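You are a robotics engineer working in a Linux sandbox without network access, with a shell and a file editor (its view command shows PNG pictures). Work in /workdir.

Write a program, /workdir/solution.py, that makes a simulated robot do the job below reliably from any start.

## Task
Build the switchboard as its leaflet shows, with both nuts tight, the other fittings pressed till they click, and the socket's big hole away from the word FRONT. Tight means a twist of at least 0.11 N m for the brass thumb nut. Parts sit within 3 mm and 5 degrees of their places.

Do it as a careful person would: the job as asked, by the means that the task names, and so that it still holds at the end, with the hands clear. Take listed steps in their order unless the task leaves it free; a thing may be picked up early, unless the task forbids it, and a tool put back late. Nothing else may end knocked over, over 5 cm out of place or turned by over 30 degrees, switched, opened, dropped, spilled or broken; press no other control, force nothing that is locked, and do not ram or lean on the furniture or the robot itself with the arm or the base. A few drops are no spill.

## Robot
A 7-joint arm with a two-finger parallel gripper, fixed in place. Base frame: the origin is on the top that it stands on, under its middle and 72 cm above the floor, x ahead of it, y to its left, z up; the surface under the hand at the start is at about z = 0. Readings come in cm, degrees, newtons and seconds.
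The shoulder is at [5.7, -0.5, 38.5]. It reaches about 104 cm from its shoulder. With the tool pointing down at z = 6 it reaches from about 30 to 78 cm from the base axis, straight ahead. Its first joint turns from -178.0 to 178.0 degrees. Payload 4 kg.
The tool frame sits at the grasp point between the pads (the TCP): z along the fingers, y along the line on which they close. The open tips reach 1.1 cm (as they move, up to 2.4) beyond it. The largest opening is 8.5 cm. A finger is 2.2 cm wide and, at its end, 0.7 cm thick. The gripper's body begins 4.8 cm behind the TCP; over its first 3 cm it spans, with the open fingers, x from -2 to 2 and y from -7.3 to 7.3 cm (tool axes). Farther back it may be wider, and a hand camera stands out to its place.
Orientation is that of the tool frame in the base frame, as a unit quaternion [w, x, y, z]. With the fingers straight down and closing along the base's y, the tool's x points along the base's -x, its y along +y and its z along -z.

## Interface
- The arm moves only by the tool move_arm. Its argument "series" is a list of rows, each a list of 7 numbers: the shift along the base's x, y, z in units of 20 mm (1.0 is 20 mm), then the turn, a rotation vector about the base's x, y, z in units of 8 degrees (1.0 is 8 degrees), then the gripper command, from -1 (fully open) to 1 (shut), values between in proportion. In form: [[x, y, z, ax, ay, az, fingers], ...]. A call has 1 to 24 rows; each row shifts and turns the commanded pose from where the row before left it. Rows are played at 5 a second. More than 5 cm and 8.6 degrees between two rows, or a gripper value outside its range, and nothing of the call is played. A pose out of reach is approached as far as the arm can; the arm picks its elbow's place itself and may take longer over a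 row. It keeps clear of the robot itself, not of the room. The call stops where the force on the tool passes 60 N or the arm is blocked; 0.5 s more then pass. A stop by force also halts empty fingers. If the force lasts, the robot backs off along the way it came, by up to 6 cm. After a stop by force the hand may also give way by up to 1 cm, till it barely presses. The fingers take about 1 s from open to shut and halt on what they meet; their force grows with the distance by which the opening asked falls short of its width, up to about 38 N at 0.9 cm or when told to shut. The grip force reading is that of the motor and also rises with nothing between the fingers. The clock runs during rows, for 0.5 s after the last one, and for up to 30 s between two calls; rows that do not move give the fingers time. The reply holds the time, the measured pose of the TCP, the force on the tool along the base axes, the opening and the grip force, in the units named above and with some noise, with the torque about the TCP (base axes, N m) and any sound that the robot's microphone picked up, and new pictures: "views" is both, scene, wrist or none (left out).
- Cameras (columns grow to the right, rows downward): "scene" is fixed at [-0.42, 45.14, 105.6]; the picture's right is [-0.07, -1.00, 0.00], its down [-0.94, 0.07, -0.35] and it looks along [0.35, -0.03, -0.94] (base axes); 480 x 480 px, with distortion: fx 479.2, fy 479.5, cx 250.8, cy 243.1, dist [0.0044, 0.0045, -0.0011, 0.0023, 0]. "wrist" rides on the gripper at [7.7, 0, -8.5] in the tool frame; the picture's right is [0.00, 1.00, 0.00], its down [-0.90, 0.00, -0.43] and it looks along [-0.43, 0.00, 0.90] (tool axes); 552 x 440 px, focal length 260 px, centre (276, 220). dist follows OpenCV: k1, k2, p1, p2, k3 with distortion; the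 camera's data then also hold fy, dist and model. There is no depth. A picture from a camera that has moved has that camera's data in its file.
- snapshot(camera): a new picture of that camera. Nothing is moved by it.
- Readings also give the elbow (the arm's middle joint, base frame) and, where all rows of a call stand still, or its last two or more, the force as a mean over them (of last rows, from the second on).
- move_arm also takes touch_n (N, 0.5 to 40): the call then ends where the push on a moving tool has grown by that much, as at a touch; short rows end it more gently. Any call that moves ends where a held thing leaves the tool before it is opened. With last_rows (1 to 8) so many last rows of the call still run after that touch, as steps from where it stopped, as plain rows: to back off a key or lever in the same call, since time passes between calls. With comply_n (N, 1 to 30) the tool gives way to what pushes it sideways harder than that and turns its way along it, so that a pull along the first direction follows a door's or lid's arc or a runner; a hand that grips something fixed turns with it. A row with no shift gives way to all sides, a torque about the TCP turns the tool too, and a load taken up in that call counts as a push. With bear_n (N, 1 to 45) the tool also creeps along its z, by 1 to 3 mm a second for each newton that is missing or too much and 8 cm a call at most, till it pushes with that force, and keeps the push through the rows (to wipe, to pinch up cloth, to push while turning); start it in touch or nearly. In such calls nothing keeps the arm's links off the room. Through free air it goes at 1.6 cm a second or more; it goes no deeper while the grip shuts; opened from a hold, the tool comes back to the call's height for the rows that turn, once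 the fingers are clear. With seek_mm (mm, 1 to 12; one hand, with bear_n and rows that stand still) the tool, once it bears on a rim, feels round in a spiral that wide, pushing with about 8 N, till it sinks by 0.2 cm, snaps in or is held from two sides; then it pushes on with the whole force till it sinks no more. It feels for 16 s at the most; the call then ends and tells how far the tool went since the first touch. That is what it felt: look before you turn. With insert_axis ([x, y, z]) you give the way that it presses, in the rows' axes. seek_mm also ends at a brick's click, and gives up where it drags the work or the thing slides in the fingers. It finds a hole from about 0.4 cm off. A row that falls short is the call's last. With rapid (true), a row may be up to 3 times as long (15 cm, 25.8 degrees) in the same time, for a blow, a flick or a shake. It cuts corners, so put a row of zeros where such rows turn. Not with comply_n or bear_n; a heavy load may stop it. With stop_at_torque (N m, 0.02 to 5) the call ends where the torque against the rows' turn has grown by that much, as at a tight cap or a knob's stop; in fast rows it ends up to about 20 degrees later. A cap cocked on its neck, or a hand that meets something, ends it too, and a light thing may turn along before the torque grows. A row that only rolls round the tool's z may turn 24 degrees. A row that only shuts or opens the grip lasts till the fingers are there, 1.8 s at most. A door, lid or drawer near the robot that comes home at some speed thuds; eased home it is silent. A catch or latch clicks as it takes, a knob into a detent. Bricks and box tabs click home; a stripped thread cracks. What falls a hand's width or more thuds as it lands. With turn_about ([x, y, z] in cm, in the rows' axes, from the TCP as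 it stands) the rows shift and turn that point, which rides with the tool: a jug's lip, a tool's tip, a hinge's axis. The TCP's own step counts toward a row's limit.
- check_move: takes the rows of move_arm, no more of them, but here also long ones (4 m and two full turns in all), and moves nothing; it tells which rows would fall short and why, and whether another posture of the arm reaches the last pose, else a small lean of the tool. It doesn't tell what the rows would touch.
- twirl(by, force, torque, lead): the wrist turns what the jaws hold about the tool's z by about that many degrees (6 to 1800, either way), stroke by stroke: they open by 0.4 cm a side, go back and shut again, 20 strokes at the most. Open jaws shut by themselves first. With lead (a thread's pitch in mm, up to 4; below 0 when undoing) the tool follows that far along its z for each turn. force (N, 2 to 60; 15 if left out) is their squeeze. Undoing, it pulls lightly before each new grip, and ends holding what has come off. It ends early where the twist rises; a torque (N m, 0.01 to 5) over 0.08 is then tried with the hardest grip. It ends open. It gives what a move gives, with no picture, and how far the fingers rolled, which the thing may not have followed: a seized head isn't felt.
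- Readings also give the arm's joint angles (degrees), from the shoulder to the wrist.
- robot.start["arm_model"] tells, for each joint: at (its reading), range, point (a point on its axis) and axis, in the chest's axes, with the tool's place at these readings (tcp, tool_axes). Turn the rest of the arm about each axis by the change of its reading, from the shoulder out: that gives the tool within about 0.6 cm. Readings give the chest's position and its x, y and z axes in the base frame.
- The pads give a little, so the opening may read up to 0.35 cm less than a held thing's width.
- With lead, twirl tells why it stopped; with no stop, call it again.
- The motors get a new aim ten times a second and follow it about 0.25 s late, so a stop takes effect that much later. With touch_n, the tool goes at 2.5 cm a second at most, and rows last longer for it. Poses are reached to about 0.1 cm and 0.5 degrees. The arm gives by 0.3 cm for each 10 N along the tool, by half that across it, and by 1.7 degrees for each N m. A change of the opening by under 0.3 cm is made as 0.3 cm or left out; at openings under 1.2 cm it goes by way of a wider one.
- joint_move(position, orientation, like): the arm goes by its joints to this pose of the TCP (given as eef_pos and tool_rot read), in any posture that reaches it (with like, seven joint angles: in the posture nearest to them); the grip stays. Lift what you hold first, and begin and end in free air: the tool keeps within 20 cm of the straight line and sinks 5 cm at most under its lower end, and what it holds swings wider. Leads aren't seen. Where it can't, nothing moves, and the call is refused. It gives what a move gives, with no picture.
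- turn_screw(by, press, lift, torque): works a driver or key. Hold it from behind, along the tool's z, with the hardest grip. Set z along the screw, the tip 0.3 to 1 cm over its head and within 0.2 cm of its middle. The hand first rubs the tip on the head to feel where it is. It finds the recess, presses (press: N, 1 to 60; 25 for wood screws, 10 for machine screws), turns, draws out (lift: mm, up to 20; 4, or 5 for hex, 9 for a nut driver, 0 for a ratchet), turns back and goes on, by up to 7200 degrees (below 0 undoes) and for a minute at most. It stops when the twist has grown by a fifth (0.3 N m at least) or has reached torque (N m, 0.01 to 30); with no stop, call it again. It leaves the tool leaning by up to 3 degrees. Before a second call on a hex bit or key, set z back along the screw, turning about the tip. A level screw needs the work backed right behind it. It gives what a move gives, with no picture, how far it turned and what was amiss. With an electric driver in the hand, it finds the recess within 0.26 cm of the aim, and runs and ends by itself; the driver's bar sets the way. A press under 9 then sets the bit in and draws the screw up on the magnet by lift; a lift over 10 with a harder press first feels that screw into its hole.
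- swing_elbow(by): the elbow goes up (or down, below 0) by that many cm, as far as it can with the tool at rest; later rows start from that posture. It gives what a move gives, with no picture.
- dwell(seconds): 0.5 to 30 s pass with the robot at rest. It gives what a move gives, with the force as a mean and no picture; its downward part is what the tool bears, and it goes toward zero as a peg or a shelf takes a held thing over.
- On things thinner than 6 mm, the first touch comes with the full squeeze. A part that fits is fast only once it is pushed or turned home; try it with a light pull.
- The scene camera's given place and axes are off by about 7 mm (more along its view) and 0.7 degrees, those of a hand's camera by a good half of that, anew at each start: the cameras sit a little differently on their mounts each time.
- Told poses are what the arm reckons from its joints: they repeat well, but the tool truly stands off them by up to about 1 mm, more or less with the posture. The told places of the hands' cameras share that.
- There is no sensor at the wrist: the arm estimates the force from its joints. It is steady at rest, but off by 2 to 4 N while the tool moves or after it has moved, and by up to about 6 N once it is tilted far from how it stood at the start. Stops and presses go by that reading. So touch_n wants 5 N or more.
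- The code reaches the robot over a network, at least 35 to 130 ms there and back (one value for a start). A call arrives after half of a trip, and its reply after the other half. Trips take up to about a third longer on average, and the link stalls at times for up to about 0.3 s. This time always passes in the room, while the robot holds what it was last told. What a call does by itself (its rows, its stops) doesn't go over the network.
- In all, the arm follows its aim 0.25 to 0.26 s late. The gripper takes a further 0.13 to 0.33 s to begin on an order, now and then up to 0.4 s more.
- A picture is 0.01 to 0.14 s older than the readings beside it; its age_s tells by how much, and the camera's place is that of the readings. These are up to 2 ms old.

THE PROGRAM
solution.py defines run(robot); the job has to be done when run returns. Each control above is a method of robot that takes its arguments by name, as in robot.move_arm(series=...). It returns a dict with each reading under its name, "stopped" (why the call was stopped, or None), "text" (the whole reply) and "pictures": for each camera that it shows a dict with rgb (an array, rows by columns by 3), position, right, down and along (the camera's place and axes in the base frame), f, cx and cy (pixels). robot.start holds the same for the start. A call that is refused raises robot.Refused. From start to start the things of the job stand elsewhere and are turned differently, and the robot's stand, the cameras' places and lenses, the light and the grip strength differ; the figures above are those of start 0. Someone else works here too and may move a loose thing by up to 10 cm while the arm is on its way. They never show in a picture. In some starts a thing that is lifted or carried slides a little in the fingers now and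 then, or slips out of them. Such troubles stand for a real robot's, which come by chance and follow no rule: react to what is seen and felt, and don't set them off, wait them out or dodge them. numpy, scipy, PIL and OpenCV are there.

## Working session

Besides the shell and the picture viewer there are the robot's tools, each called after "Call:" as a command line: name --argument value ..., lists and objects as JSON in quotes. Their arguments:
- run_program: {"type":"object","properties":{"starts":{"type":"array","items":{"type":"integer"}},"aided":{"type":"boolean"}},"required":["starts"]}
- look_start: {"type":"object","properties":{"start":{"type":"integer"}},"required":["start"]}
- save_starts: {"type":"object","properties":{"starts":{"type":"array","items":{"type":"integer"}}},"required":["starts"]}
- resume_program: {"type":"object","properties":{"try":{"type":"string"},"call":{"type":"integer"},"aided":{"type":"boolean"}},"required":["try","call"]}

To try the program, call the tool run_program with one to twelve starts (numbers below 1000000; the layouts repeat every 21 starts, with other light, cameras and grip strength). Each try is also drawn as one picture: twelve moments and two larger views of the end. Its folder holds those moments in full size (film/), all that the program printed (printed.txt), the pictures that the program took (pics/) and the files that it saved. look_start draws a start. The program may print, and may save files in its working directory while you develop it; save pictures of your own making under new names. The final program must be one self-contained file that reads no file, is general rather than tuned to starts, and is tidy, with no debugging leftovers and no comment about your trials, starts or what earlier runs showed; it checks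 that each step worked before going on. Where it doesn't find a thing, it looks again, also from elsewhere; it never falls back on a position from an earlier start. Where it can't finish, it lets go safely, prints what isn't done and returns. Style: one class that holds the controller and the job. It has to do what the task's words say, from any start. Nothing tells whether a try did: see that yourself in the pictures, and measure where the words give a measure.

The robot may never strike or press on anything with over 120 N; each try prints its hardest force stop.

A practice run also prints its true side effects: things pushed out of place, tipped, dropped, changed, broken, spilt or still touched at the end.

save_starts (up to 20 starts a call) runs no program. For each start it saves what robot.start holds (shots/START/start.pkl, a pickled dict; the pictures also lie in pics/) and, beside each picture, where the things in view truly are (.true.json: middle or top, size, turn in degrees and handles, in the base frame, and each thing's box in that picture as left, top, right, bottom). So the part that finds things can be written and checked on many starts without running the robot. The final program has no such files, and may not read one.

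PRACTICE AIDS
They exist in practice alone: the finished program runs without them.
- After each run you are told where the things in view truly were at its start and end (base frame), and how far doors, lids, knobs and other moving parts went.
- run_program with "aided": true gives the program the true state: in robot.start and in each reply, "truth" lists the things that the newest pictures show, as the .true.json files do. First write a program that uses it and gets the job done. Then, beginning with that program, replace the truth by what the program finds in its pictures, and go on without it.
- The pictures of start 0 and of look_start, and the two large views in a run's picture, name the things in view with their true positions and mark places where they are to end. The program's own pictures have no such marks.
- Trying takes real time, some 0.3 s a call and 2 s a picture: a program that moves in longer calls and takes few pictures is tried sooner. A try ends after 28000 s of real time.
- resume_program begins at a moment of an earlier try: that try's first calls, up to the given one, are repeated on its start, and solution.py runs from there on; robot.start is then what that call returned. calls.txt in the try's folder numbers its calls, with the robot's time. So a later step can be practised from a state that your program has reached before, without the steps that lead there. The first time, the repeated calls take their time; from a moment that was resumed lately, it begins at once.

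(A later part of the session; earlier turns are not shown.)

```bash
cd /workdir && wc -l src/*.py && cat ed.py build.py
```

```text
    67 src/a_geometry.py
   117 src/b_shapes.py
   145 src/c_robot.py
   331 src/d_vision.py
   263 src/e_search.py
   232 src/f_plan.py
   864 src/g_job.py
  2019 total
def sub(f,a,b,n=1):
    s=open(f).read(); assert s.count(a)>=1,(f,a); open(f,'w').write(s.replace(a,b) if n==0 else s.replace(a,b,n))
def between(f,a,b,new):
    s=open(f).read(); i=s.index(a); j=s.index(b,i); open(f,'w').write(s[:i]+new+s[j:])
a,b,c,d,e,f,g=['/workdir/src/'+n for n in 'a_geometry.py b_shapes.py c_robot.py d_vision.py e_search.py f_plan.py g_job.py'.split()]
t,m='/workdir/tracer.py','/workdir/mock.py'
"""python3 build.py [final | drops[=kind,kind] | kinds...]"""
import os,sys
s=''.join(open('/workdir/src/'+f).read() for f in sorted(os.listdir('/workdir/src')) if f.endswith('.py'))
A=sys.argv[1:]; D=[a for a in A if a.startswith('drops')]; A=[a for a in A if a not in D]
drops=(repr(D[0][6:].split(',')) if '=' in D[0] else 'list(HANDLING)') if D else '[]'
if A!=['final']: s+=f'\nONLY = {A!r}\nDROPS = {drops}\n'+open('/workdir/tracer.py').read()
open('/workdir/solution.py','w').write(s); compile(s,'solution.py','exec'); print(len(s.split('\n')),'lines')
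```

```bash
cd /workdir && cat src/a_geometry.py src/b_shapes.py
```

```text
"""Builds the switchboard as its leaflet shows.

Lengths are in cm, angles in degrees, and poses are 4 x 4 matrices in the robot's base frame.
A part's frame has its origin in the middle of its underside, x along the board (to the right as
seen from FRONT), y away from FRONT and z up.
"""
from contextlib import suppress
from functools import lru_cache
from itertools import product
from types import SimpleNamespace

import cv2
import numpy as np
from scipy.spatial.transform import Rotation

# ---------------------------------------------------------------------------------------------
# Poses

X, Y, Z = np.eye(3)
inv = np.linalg.inv
norm = np.linalg.norm


def pose(rotation=np.eye(3), position=(0, 0, 0)):
    matrix = np.eye(4)
    matrix[:3, :3], matrix[:3, 3] = rotation, position
    return matrix


def turn(vector):
    """The rotation matrix of a rotation vector."""
    return cv2.Rodrigues(np.radians(np.asarray(vector, float)))[0]


def turns(vectors):
    return Rotation.from_rotvec(vectors, degrees=True).as_matrix()


def turn_between(start, end):
    """The rotation vector, in the outer frame, that leads from one pose to another."""
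    return Rotation.from_matrix(end[:3, :3] @ start[:3, :3].T).as_rotvec(degrees=True)


def level(x, y, z=0., yaw=0.):
    return pose(turn(Z * yaw), (x, y, z))


def nudge(change):
    """The pose of three shifts and a rotation vector."""
    return pose(turn(change[3:6]), change[:3])


def shifted(frame, offset):
    return pose(frame[:3, :3], frame[:3, 3] + offset)


def apply(frame, points):
    return np.asarray(points) @ frame[:3, :3].T + frame[:3, 3]


def bearing(vector):
    return np.degrees(np.arctan2(vector[1], vector[0]))


def wrap(angle):
    return (angle + 180) % 360 - 180


# ---------------------------------------------------------------------------------------------
# The shapes of the parts: stacks of upright prisms with a colour each

WOOD, WHITE, DARK, GREY, ORANGE, RED, BRASS, BROWN, ANY = range(9)
SLOT = 2.35
FLOOR, RIM, GRID_TOP, STUD_TOP, FACE_TOP = 1.65, 5.6, 6.4, 7.4, 7.8
STUD_X, NUT_PITCH, NUT_TURNS = 12.4, .07, 6
BODY, FACE = 2.2, 3.6


def block(length, width, bottom, top, colour, x=0., y=0.):
    corners = np.array([[-1, -1], [1, -1], [1, 1], [-1, 1]]) * [length / 2, width / 2] + [x, y]
    return SimpleNamespace(outline=corners, bottom=bottom, top=top, colour=colour)


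def disc(diameter, bottom, top, colour, x=0., y=0.):
    sides = 16 if diameter > 1 else 8
    angles = (np.arange(sides) + .5) * 2 * np.pi / sides
    corners = np.c_[np.cos(angles), np.sin(angles)] * diameter / 2 / np.cos(np.pi / sides) ** .7 + [x, y]
    return SimpleNamespace(outline=corners, bottom=bottom, top=top, colour=colour)


def frame_of(length, width, window_length, window_width, bottom, top, colour):
    rail, end = (width - window_width) / 2, (length - window_length) / 2
    return ([block(end, width, bottom, top, colour, x=side * (length - end) / 2) for side in (-1, 1)]
            + [block(window_length, rail, bottom, top, colour, y=side * (width - rail) / 2) for side in (-1, 1)])


def module(length, colour=WHITE):
    return [block(length - .43, 3.99, 0, BODY, DARK), block(length, 4.48, BODY, FACE, colour)]


def inside(points, low, high):
    return ((points[:, None] > low) & (points[:, None] < high)).all(2).any(1)


def build_shape(solids):
    """The faces, short pieces of edge and bounding boxes of a list of prisms; flat ones are marks."""
    faces, pieces, low, high = [], [], [], []
    for index, solid in enumerate(solids):
        count = len(solid.outline)
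        lower, upper = (np.c_[solid.outline, np.full(count, z)] for z in (solid.bottom, solid.top))
        normals = np.cross(np.roll(upper, -1, 0) - upper, Z)
        normals /= norm(normals, axis=1, keepdims=True)
        low.append(lower.min(0))
        high.append(upper.max(0))
        edges = []
        for i, j in zip(range(count), np.roll(range(count), -1)):
            if solid.top == solid.bottom:
                edges.append((upper[i], upper[j], Z, Z, False))
                continue
            faces.append((np.array([lower[i], lower[j], upper[j], upper[i]]), normals[i], index))
            edges += [(upper[i], upper[j], Z, normals[i], False), (lower[i], lower[j], -Z, normals[i], False),
                      (lower[j], upper[j], normals[i], normals[j], count > 4)]
        faces += [(upper, Z, index)] + [(lower, -Z, index)] * (solid.top > solid.bottom)
        for start, end, first, second, smooth in edges:
            length = norm(end - start)
            cuts = np.linspace(0, 1, 1 + int(np.ceil(length / (.8 if length < 6 else 1.5))))
            along = start + (end - start) * (cuts if count > 4 else .06 + .88 * cuts)[:, None]
            pieces += [(a, b, first, second, smooth, index) for a, b in zip(along, along[1:])]
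    low, high = np.array(low), np.array(high)
    start, end, first, second, smooth, owner = map(np.array, zip(*pieces))
    boxy = np.array([len(solid.outline) == 4 for solid in solids])
    covered = [inside((start + end) / 2 + .03 * way, low[boxy], high[boxy])
               for way in (first - second, second - first, first + second)]
    keep = ~(covered[0] | covered[1]) | covered[2]
    return SimpleNamespace(
        normals=np.array([face[1] for face in faces]), face_owner=np.array([face[2] for face in faces]),
        face_start=np.cumsum([0] + [len(face[0]) for face in faces]), low=low, high=high, boxy=boxy,
        colours=np.array([solid.colour for solid in solids]),
        start=start[keep], end=end[keep], first=first[keep], second=second[keep], smooth=smooth[keep],
        owner=owner[keep], middle=(low.min(0) + high.max(0)) / 2, size=high.max(0) - low.min(0),
        corners=np.vstack([face[0] for face in faces]))


SOLIDS = {
    'base': [block(32, 8.4, 0, 1.2, ANY), block(21.9, 4.8, 1.2, FLOOR, WHITE),
             *frame_of(28.2, 5.6, 21.9, 4.8, 1.2, RIM, WHITE),
             *[disc(.42, RIM, STUD_TOP, ANY, x=x) for x in (-STUD_X, STUD_X)]],
    'grid': [*frame_of(28, 5.5, 9 * SLOT - .24, 4.06, 0, .8, GREY),
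             *[block(.24, 4.06, 0, .8, GREY, x=(bar - 4.5) * SLOT) for bar in (1, 2, 3, 5, 6, 8)],
             *[disc(.6, .8, .8, DARK, x=x) for x in (-STUD_X, STUD_X)]],
    'cover': frame_of(28.6, 5.8, 21.26, 4.68, 0, 1.3, BROWN),
    'terminal': [block(5.4, 2.2, 0, 1.5, ORANGE),
                 *[disc(.69, 1.5, 1.5, BRASS, x, y) for x in (-1.8, 0, 1.8) for y in (-.55, .55)]],
    'nut': [disc(2.08, 0, .9, BRASS), disc(.52, .9, .9, DARK)],
    'rocker': [*module(2.23), block(1.8, 3.8, FACE, 3.83, WHITE)],
    'indicator': [*module(2.23), block(1.33, 2.74, FACE, 3.72, RED)],
    'charger': [*module(2.23, DARK), *[block(length, width, FACE, FACE, colour, y=y) for y in (-.86, .86)
                                       for length, width, colour in ((1.5, .64, ANY), (1.22, .4, DARK))]],
    'regulator': [*module(4.59), disc(.55, FACE, 4.7, ANY),
                  *[disc(.24, FACE, FACE, DARK, 1.87 * np.cos(a), 1.87 * np.sin(a)) for a in np.arange(8) * np.pi / 4]],
    'socket': [*module(4.59), disc(.72, FACE, FACE, DARK, 0, 1.1),
               *[disc(.55, FACE, FACE, DARK, x, -.7) for x in (-.95, .95)]],
    'knob': [disc(2.66, 0, 1.5, GREY)],
}
SHAPES = {kind: build_shape(solids) for kind, solids in SOLIDS.items()}
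ROUND = ('nut', 'knob')
LONG = ('base', 'grid', 'cover')
NARROW = ('rocker', 'indicator', 'charger')
WIDE = ('regulator', 'socket')
SHALLOW = ('terminal', 'cover', 'knob')


def family_of(kind):
    """The kinds that look like this one unless their faces show."""
    return next((family for family in (('rocker', 'indicator'), WIDE) if kind in family), (kind,))


@lru_cache(None)
def resting(kind, tilt):
    """The pose in which a part, tilted by this rotation vector, lies on the table with its middle over the origin."""
    frame = pose(turn(tilt))
    middle = apply(frame, SHAPES[kind].middle)
    return shifted(frame, [-middle[0], -middle[1], -apply(frame, SHAPES[kind].corners)[:, 2].min()])
```

```bash
cd /workdir && cat src/c_robot.py src/f_plan.py
```

```text
# ---------------------------------------------------------------------------------------------
# The arm and the hand

SHOULDER = np.array([6., 0., 38.48])
UPPER_ARM, FOREARM, HAND = 42.08, 31.44, 30.95
OPEN = 8.53
CAMERA = np.array([7.7, 0., -8.5])
STAND = np.array([(-20., -12., 5.8), (11.3, 20.3, 8.8)])
JOINT_AXES = (Z, Y, -Z, Y, -Z, Y, -Z)
JOINT_COMFORT = np.array([(-125, -8, -110, 0, -112, -28, -168), (125, 122, 110, 146, 112, 116, 168)])
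LINK_LENGTHS = (0, UPPER_ARM, 0, FOREARM, 0, HAND, 0)


def tip_reach(opening):
    """How far the finger tips lie beyond the tool frame."""
    return np.sqrt(5.75 ** 2 - (3.7 - (OPEN - opening) / 2) ** 2) - 3.3


def tool_axes(heading, pitch=0.):
    """The hand with its camera side towards a heading, its fingers lifted that way by the pitch."""
    return turn(Z * heading) @ turn(-Y * pitch) @ np.diag([1., -1., -1.])


def finger_pieces(opening):
    """Half thickness and outline (y, z in the tool frame) of a finger's pad, its back and its links."""
    y, z = opening / 2, tip_reach(opening)
    return [(1.1, [(y, z), (y + .7, z), (y + .7, z - 3.75), (y, z - 3.75)]),
            (.8, [(y + .7, z - .4), (y + 1.3, z - 1.2), (y + 1.4, z - 3.4), (y + 2.9, z - 4.5), (y + .2, z - 4.5)]),
            (1.5, [(y + .2, z - 4.1), (y + 3.1, z - 4.6), (max(y + 3.1, 6.), -6.), (6.8, -8.5), (.7, -7.7)])]


def hand_balls(opening):
    """Balls (x, y, z, radius in the tool frame) that cover the hand; the first twelve are the fingers' ends."""
    y, z = opening / 2, tip_reach(opening)
    finger = [(.6, y + .35, z - .5, .5), (.4, y + .65, z - 1.6, .75), (.4, y + .65, z - 2.9, .75),
              (.4, y + 1.7, z - 5.4, 1.4), (.4, 5.3, -7.3, 1.6)]
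    return np.array([(i * x, j * y, z, radius) for x, y, z, radius in finger for i in (-1, 1) for j in (-1, 1)]
                    + [(0, 0, -10.4, 5.6), (0, 0, -15, 3.8)] + [(0, 0, -z, 4.7) for z in (19, 23, 27, HAND)]
                    + [(8.3, 0, -9.7, 2.5)] + [(5.5, y, -15.5, 2.5) for y in (-3, 0, 3)])


def carried(tools, points):
    """Where points of the tool frame are for each of several poses."""
    return points @ tools[:, :3, :3].transpose(0, 2, 1) + tools[:, None, :3, 3]


def table_room(tools, opening):
    """How high the hand, but for the fingers' ends, stays over the table."""
    balls = hand_balls(opening)[12:]
    return (carried(tools, balls[:, :3])[..., 2] - balls[:, 3]).min(1)


def polar(tools):
    """Poses as the wrist's azimuth and radius, the tool's height, its lean (two angles) and its twist."""
    wrist = tools[:, :3, 3] - HAND * tools[:, :3, 2] - SHOULDER
    azimuth = bearing(wrist.T)
    local = turns(np.outer(-azimuth, Z)) @ tools[:, :3, :3] @ tool_axes(0)
    twist = np.degrees(np.arctan2(local[:, 1, 0] - local[:, 0, 1], local[:, 0, 0] + local[:, 1, 1]))
    lean = Rotation.from_matrix(local @ turns(np.outer(-twist, Z))).as_rotvec(degrees=True)
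    return np.c_[azimuth, norm(wrist[:, :2], axis=1), tools[:, 2, 3], lean[:, :2], twist]


def from_polar(rows):
    around = turns(np.outer(rows[:, 0], Z))
    tools = np.tile(np.eye(4), (len(rows), 1, 1))
    tools[:, :3, :3] = around @ turns(rows[:, 3:6] * [1, 1, 0]) @ turns(np.outer(rows[:, 5], Z)) @ tool_axes(0)
    tools[:, :3, 3] = SHOULDER + around[:, :, 0] * rows[:, 1:2] + HAND * tools[:, :3, 2]
    tools[:, 2, 3] = rows[:, 2]
    return tools


def forearm(tools):
    """The places of the wrist and of the raised elbow."""
    wrist = tools[:, :3, 3] - HAND * tools[:, :3, 2]
    distance = norm(wrist - SHOULDER, axis=1, keepdims=True)
    line = (wrist - SHOULDER) / distance
    up = Z - line * line[:, 2:]
    along = np.clip((UPPER_ARM ** 2 - FOREARM ** 2 + distance ** 2) / 2 / distance, 0, UPPER_ARM)
    return wrist, SHOULDER + along * line + np.sqrt(UPPER_ARM ** 2 - along ** 2) * up / norm(up, axis=1, keepdims=True)


def droop(tools):
    """How far the hand bends down from the line of the raised forearm, in the arm's plane."""
    wrist, elbow = forearm(tools)
    side = np.cross(Z, wrist - SHOULDER)
    sine = (np.cross(wrist - elbow, tools[:, :3, 2]) * side).sum(1) / norm(side, axis=1) / FOREARM
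    return np.degrees(np.arcsin(np.clip(sine, -1, 1)))


def strain(tools):
    """How awkward poses are for the arm: 0 is easy, 50 and more is out of reach."""
    wrist, elbow = forearm(tools)
    distance = norm(wrist - SHOULDER, axis=1)
    bend = np.degrees(np.arccos(np.clip(((wrist - elbow) * tools[:, :3, 2]).sum(1) / FOREARM, -1, 1)))
    azimuth, radius, *_, twist = polar(tools).T
    ahead = ((elbow - SHOULDER) * (wrist - SHOULDER))[:, :2].sum(1) / radius
    nearest = np.hypot(radius, np.maximum(np.abs(wrist[:, 2] + 1.5 - SHOULDER[2]) - 1.5, 0))
    slack = np.array([(nearest - 24.7) / 2, 72.6 - distance, (radius - 17) / 3, ahead / 3, (108 - bend) / 8,
                      (droop(tools) + 20) / 10, (101 - np.abs(azimuth)) / 2, (160 - np.abs(twist)) / 15])
    return (np.maximum(3 - slack, 0) + 50 * (slack < 0)).sum(0) + np.abs(twist) / 60


def links(joints):
    """The places and axes of the joints at some angles, and the pose of the arm's end."""
    frame, places, axes = pose(position=SHOULDER), [], []
    for angle, axis, length in zip(joints, JOINT_AXES, LINK_LENGTHS):
        places.append(frame[:3, 3])
        axes.append(frame[:3, :3] @ axis)
        frame = frame @ pose(turn(axis * angle)) @ pose(position=Z * length)
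    return np.array(places), np.array(axes), frame


def postures(joints, path):
    """The joints' angles and places along a path, for an arm that follows it by the smallest steps."""
    angles, spots = [], []
    for goal in path @ inv(path[0]) @ links(joints)[2]:
        for _ in range(2):
            places, axes, end = links(joints)
            slope = np.c_[np.cross(axes, end[:3, 3] - places) / 100, axes]
            miss = np.r_[np.degrees((goal - end)[:3, 3] / 100), turn_between(end, goal)]
            joints = joints + slope @ np.linalg.solve(slope.T @ slope + 1e-5 * np.eye(6), miss)
        angles.append(joints)
        spots.append(places)
    return np.array(angles), np.array(spots)


def difference(start, end):
    """The distance and the angle between two poses."""
    return norm(end[:3, 3] - start[:3, 3]), norm(turn_between(start, end))


def within(start, end, distance, angle):
    return bool((np.array(difference(start, end)) <= (distance, angle)).all())


def trace(corners):
    """Poses, a row apart, along straight lines between corners in polar terms."""
    rows = [corners[:1]]
    for start, end in zip(corners, corners[1:]):
        azimuth, radius, height, *lean, twist = end - start
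        sweep = np.radians(azimuth) * (max(start[1], end[1]) + norm(start[3:5]) / 2)
        count = max((norm([sweep, radius, 1.5 * height]) + norm(lean) * .3) / 4.4, norm([*lean, azimuth + twist]) / 8)
        rows.append(np.linspace(start, end, int(np.ceil(count)) + 1)[1:])
    return from_polar(np.vstack(rows))

# ---------------------------------------------------------------------------------------------
# The room for the hand. For each of some heights, a map tells over which cells of the table a
# camera has looked through to bare wood; above such a ray nothing stands.

CELL, MAP_CENTRE, MAP_RADIUS = .5, np.array([30., 5.]), 100
MAP_CELLS = np.dstack(np.meshgrid(*[np.arange(-MAP_RADIUS, MAP_RADIUS + CELL / 2, CELL)] * 2)) + MAP_CENTRE
HEIGHTS = np.array([0, 1, 2, 3, 4.5, 6, 8, 10, 12, 15, 18, 22, 27, 70])


def blank_map():
    """What is taken for granted: near the robot, nothing is higher than a leaflet."""
    free = np.zeros((len(HEIGHTS) - 1, *MAP_CELLS.shape[:2]), np.uint8)
    free[-1] = norm(MAP_CELLS - SHOULDER[:2], axis=2) < 60
    return free


def cell_of(points):
    return (points[..., :2] - MAP_CENTRE + MAP_RADIUS) / CELL


def carve(free, picture, things):
    """Adds to the map what a picture shows; known things count as table, as they are avoided by their shapes."""
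    bare = (cv2.blur(FOREIGN[picture.tone], (3, 3)) < .5) | ~unexplained(picture, things, 3)
    _, (view,) = plan_view([picture], [bare & picture.clear], MAP_CENTRE, MAP_RADIUS, 0, CELL)
    view = cv2.medianBlur((view > .5).astype(np.uint8), 3)
    _, labels, stats, _ = cv2.connectedComponentsWithStats(cv2.erode(view, np.ones((5, 5), np.uint8)))
    large = (stats[:, cv2.CC_STAT_AREA] > 120 / CELL ** 2)[labels] & (labels > 0)
    view &= cv2.dilate(large.astype(np.uint8), np.ones((9, 9), np.uint8))
    eye = picture.camera[:3, 3]
    for index in np.flatnonzero(HEIGHTS[:-1] < eye[2] - 5):
        scale = 1 - HEIGHTS[index] / eye[2]
        free[index:] |= cv2.warpAffine(view, np.c_[np.eye(2) * scale, cell_of(eye) * (1 - scale)], view.shape)


def clear_over_leaflet(free, base):
    """The leaflet behind the base leans away from it, so that the room in front of it grows with the height."""
    x, y, _ = apply(inv(base), np.dstack([MAP_CELLS, np.zeros(free.shape[1:])])).transpose(2, 0, 1)
    leaflet = (np.abs(x) < 42) & (y > 12) & (y < 30) & (cv2.erode(free[-3], np.ones((13, 13), np.uint8)) == 0)
    for index, height in enumerate(HEIGHTS[:-1]):
        shift = base[:2, 1] * .5 * height / CELL
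        free[index:] |= cv2.warpAffine(free[0], np.c_[np.eye(2), shift], leaflet.shape) & leaflet


def over_table(picture, free):
    """The pixels that don't look towards a large patch of the map where no table has ever been seen."""
    bulk = cv2.morphologyEx(1 - free[0], cv2.MORPH_OPEN, np.ones((21, 21), np.uint8))
    cells = np.c_[np.eye(4)[:, :2] * CELL, [*(MAP_CENTRE - MAP_RADIUS), 0, 1]]
    onto = np.c_[np.eye(3)[:, :2] * picture.focal, [*picture.centre, 1]] @ picture.inverse[:3] @ cells
    return cv2.warpPerspective(cv2.dilate(bulk, np.ones((3, 3), np.uint8)), onto, picture.clear.shape[::-1]) == 0


def distances_of(free):
    """For each cell and height, the distance to the nearest cell that may rise above that height."""
    return np.dstack([cv2.distanceTransform(layer, cv2.DIST_L2, 5) * CELL - CELL / 2 for layer in free])


def room_at(points, distances, things):
    """The distance from each point to the nearest obstacle of the map or known thing."""
    cells = np.clip(np.rint(cell_of(points)).astype(int), 0, len(distances) - 1)
    above = np.maximum(points[..., 2:] - HEIGHTS[1:], 0).astype(np.float32)
    beside = distances[cells[..., 1], cells[..., 0]]
    return np.minimum(np.sqrt((beside * beside + above * above).min(-1)), distance_to(things, points))


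def part_balls(part, hold):
    """Small balls, in the tool frame, on the outline of a part that is held."""
    shape = part.shape
    spans = [np.linspace(-size / 2, size / 2, 2 + int(size / 4)) for size in shape.size]
    points = apply(hold, np.array(list(product(*spans))) + shape.middle)
    return np.c_[points, np.full(len(points), .2)]


def stand_room(points):
    """The distance from each point to the plate of the robot's stand, less the margin that the robot keeps."""
    outside = np.maximum(STAND[0] - points, points - STAND[1])
    return norm(np.maximum(outside, 0), axis=-1) + np.minimum(outside.max(-1), 0) - 1.4


def clearance(tools, opening, distances, things, load=np.zeros((0, 4))):
    """For each pose, the least distance of the hand, its load and the forearm from anything but the table."""
    balls = np.vstack([hand_balls(opening), load])
    wrist, elbow = forearm(tools)
    points = np.hstack([carried(tools, balls[:, :3]), *[(wrist + (elbow - wrist) * k)[:, None] for k in (.2, .4, .6)]])
    radii = np.r_[balls[:, 3], 4.7, 4.7, 4.7]
    return np.minimum(room_at(points, distances, things) - radii, 3 * (stand_room(points) - radii)).min(1)


def posture_cost(joints, path, distances):
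    """The cost of what the arm's joints do along a path; 50 and more means that it twists up or touches something."""
    angles, places = postures(joints, path)
    elbows = np.array([places[:, 2] + (places[:, 4] - places[:, 2]) * k for k in (0, .25, .5)])
    room = np.minimum(room_at(elbows, distances, []), elbows[..., 2]).min(0) - 6
    low, high = np.minimum(JOINT_COMFORT[0], angles[0] - 4), np.maximum(JOINT_COMFORT[1], angles[0] + 4)
    excess = np.maximum(low - angles, angles - high)
    return (squeeze_cost(room - min(room[0] - 1, 0), 3).max() + 60 * (excess > 0).any()
            + np.maximum(excess[:, [0, 2, 4, 5, 6]] + 12, 0).max())


def squeeze_cost(room, comfort=1.5):
    """The cost of coming this near to something; 50 and more means touching it."""
    return 6 * np.maximum(comfort - room, 0) + np.maximum(-room, 0) * 60 + 50 * (room < 0)


# ---------------------------------------------------------------------------------------------
# The leaflet, and the ways to take each part

LEAFLET = [('terminal', 0), ('grid', 0), ('nut', -STUD_X), ('nut', STUD_X),
           ('rocker', -4 * SLOT), ('rocker', -3 * SLOT), ('rocker', -2 * SLOT), ('regulator', -.5 * SLOT),
           ('indicator', SLOT), ('socket', 2.5 * SLOT), ('charger', 4 * SLOT), ('cover', 0), ('knob', -.5 * SLOT)]


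def handling(seat, mouth, hover, floor, spins, grips, lean=16, presser=0.):
    """How a part is fitted.

    seat, mouth, hover: the heights of its underside when home, when it meets the rim of its place and
    when it is lined up; floor: how far over its underside the finger tips have to stay; spins: the turns
    that leave it the same; grips: (closing axis, point between the pads, width), the first being the one
    it is fitted with; lean: how far the hand may then lean; presser: the opening that presses it home.
    """
    return SimpleNamespace(seat=seat, mouth=mouth, hover=hover, floor=floor, spins=spins, grips=grips, lean=lean,
                           presser=presser)


def module_handling(slots, spins, presser=0.):
    grips = [(Y, (.35, 0, 3.), 4.5), (X, (0, 0, 3.), slots * (SLOT - .05))] + [(Z, (0, 0, 1.85), 3.7)] * (presser == 0)
    return handling(GRID_TOP - BODY, GRID_TOP, 9.5, 2.45, spins, grips, presser=presser)


ONE_WAY, TWO_WAYS, ANY_WAY = (0,), (0, 180), tuple(range(0, 360, 30))
HANDLING = {
    'terminal': handling(FLOOR, FLOOR + .7, 8.2, .7, TWO_WAYS,
                         [(X, (0, 0, 1.25), 5.4), (Y, (0, 0, 1.), 2.2), (Z, (0, 0, .75), 1.5)], lean=8),
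    'grid': handling(RIM, STUD_TOP, 8.6, .08, ONE_WAY, [(X, (SLOT, 0, .68), SLOT + .24), (Y, (0, 0, .68), 5.5)]),
    'nut': handling(STUD_TOP - .55, STUD_TOP, 8.5, .12, ANY_WAY, [(Y, (0, 0, .75), 2.08), (Y, (.7, 0, .75), 2.08)]),
    **{kind: module_handling(1, TWO_WAYS) for kind in NARROW},
    'regulator': module_handling(2, TWO_WAYS, presser=2.),
    'socket': module_handling(2, ONE_WAY),
    'cover': handling(GRID_TOP, FACE_TOP, 9.8, .2, TWO_WAYS,
                      [(Y, (-2.2, 0, 1.), 5.8), (Y, (0, 2.62, 1.), .56), (Y, (0, -2.62, 1.), .56)],
                      lean=8, presser=4.75),
    'knob': handling(FACE_TOP, 8.9, 10., .4, ANY_WAY, [(Y, (0, 0, 1.15), 2.8), (Z, (0, 0, .75), 1.5)]),
}
PITCHES = (0, 8, -8, 16, -16, 24, -24, 33, -33, 42, -42, 50, -50, 58, -58, 66, -66)
STAND_OFF = 7.


def rests_of(kind):
    """The tilts in which a part may be set down, with the quarter turns that they lack to upright."""
    side = 87 if kind in NARROW + WIDE else 90
    lying = [((side, 0, 0), 1), ((-side, 0, 0), 1), ((0, side, 0), 1), ((0, -side, 0), 1), ((180, 0, 0), 2)]
    return [(UPRIGHT, 0)] + lying * (kind not in LONG)


def opening_for(width, skew=0):
    return min(OPEN, width + 1.6 + abs(skew) / 15)


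def grasp_pose(point, closing, width, pitch, floor):
    """The tool's pose with a point between its pads and no corner of the finger tips under a floor."""
    down = closing * closing[2] - Z
    along = turn(closing * pitch) @ down / norm(down)
    across = np.cross(closing, along)
    rise, sine, cosine = max(point[2] - floor, .05), abs(across[2]), abs(along[2])
    inset = min(1.1, .5 * rise / (sine + 1e-9))
    depth = min(.8, (rise - inset * sine) / cosine)
    tips = point + along * depth + across * np.sign(across[2]) * (1.1 - inset)
    return pose(np.c_[across, closing, along], tips - along * tip_reach(width))


def grasps_of(part):
    """The ways to take a part as it lies.

    hold is its pose in the tool frame once gripped; final tells whether it can be fitted so.
    """
    way, grasps = HANDLING[part.kind], []
    skews = (0,) if part.kind in ROUND + LONG else (0, 12, -12)
    for spin, (index, (axis, anchor, width)), sign in product(way.spins, enumerate(way.grips), (1, -1)):
        frame = part.pose @ level(0, 0, 0, spin)
        point, closing = apply(frame, anchor), frame[:3, :3] @ axis * sign
        if abs(closing[2]) > .45 or (part.kind in (*ROUND, 'cover') and sign < 0):
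            continue
        lowest = max(apply(frame, part.shape.corners)[:, 2].min(), 0)
        for pitch in PITCHES:
            final = index == 0 and frame[2, 2] > .9 and abs(pitch) <= way.lean
            if final:
                tool = frame @ grasp_pose(np.array(anchor), axis * sign, width, pitch, way.floor)
            else:
                tool = grasp_pose(point, closing, width, pitch, lowest + .12)
            hold = inv(tool) @ frame
            for skew in skews[:1 if final else 3]:
                skewed = level(*point, skew) @ level(*-point) @ tool if skew else tool
                grasps.append(SimpleNamespace(tool=skewed, hold=hold, width=width, final=final, pitch=pitch, skew=skew,
                                              opening=opening_for(width, skew)))
    return grasps


def comb_places(kind, assembly):
    """The poses, on top of the assembly and in the base's open trough, at which to feel for a lost part."""
    frame, places = assembly[0].pose, []
    boxes = [apply(inv(frame) @ thing.pose, thing.shape.corners) for thing in assembly[1:]]
    spots = [(0, y) for y in (0, 2.4, -2.4)] if kind in LONG else [(x, 0) for x in np.linspace(-STUD_X, STUD_X, 13)]
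    for x, y in spots:
        top = max([RIM] + [box[:, 2].max() for box in boxes if box[:, 0].min() - 1.3 < x < box[:, 0].max() + 1.3])
        places.append((x, y, min(top, FACE_TOP + .2)))
    places += [(x, 0, FLOOR + .1) for x in np.linspace(-5, 5, 5) if kind == 'terminal']
    places += [(0, 0, GRID_TOP)] * (kind == 'cover')
    return [frame @ level(*place) for place in places]


def pressing_pose(part, axes):
    """The tool's pose, with these axes, in which the lower edge of the finger tips rests on the middle of a part."""
    top = apply(part.pose, Z * (FACE if part.kind == 'regulator' else part.shape.size[2]))
    rise = axes[2, 0]
    offset = np.clip(rise / .14, -1, 1) * .9
    tips = top + axes[:, 0] * offset + Z * (1.1 - abs(offset)) * abs(rise)
    return pose(axes, tips - axes[:, 2] * tip_reach(HANDLING[part.kind].presser))


def backed_off(tool, distance=STAND_OFF):
    return shifted(tool, -distance * tool[:3, 2])


def rest_costs(kind, holds, opening):
    """For each hold and each tilt of rests_of, the cost of setting a part down so."""
    costs = []
    for tilt, quarters in rests_of(kind):
        tools = resting(kind, tilt) @ inv(holds)
        lean = np.degrees(np.arccos(np.clip(-tools[:, 2, 2], -1, 1)))
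        possible = (np.abs(tools[:, 2, 1]) < .2) & (lean < 73) & (table_room(tools, opening) > .6)
        costs.append(np.where(possible, 100 * (1 + quarters) + lean ** 2 / 250, np.inf))
    return np.array(costs).T
```

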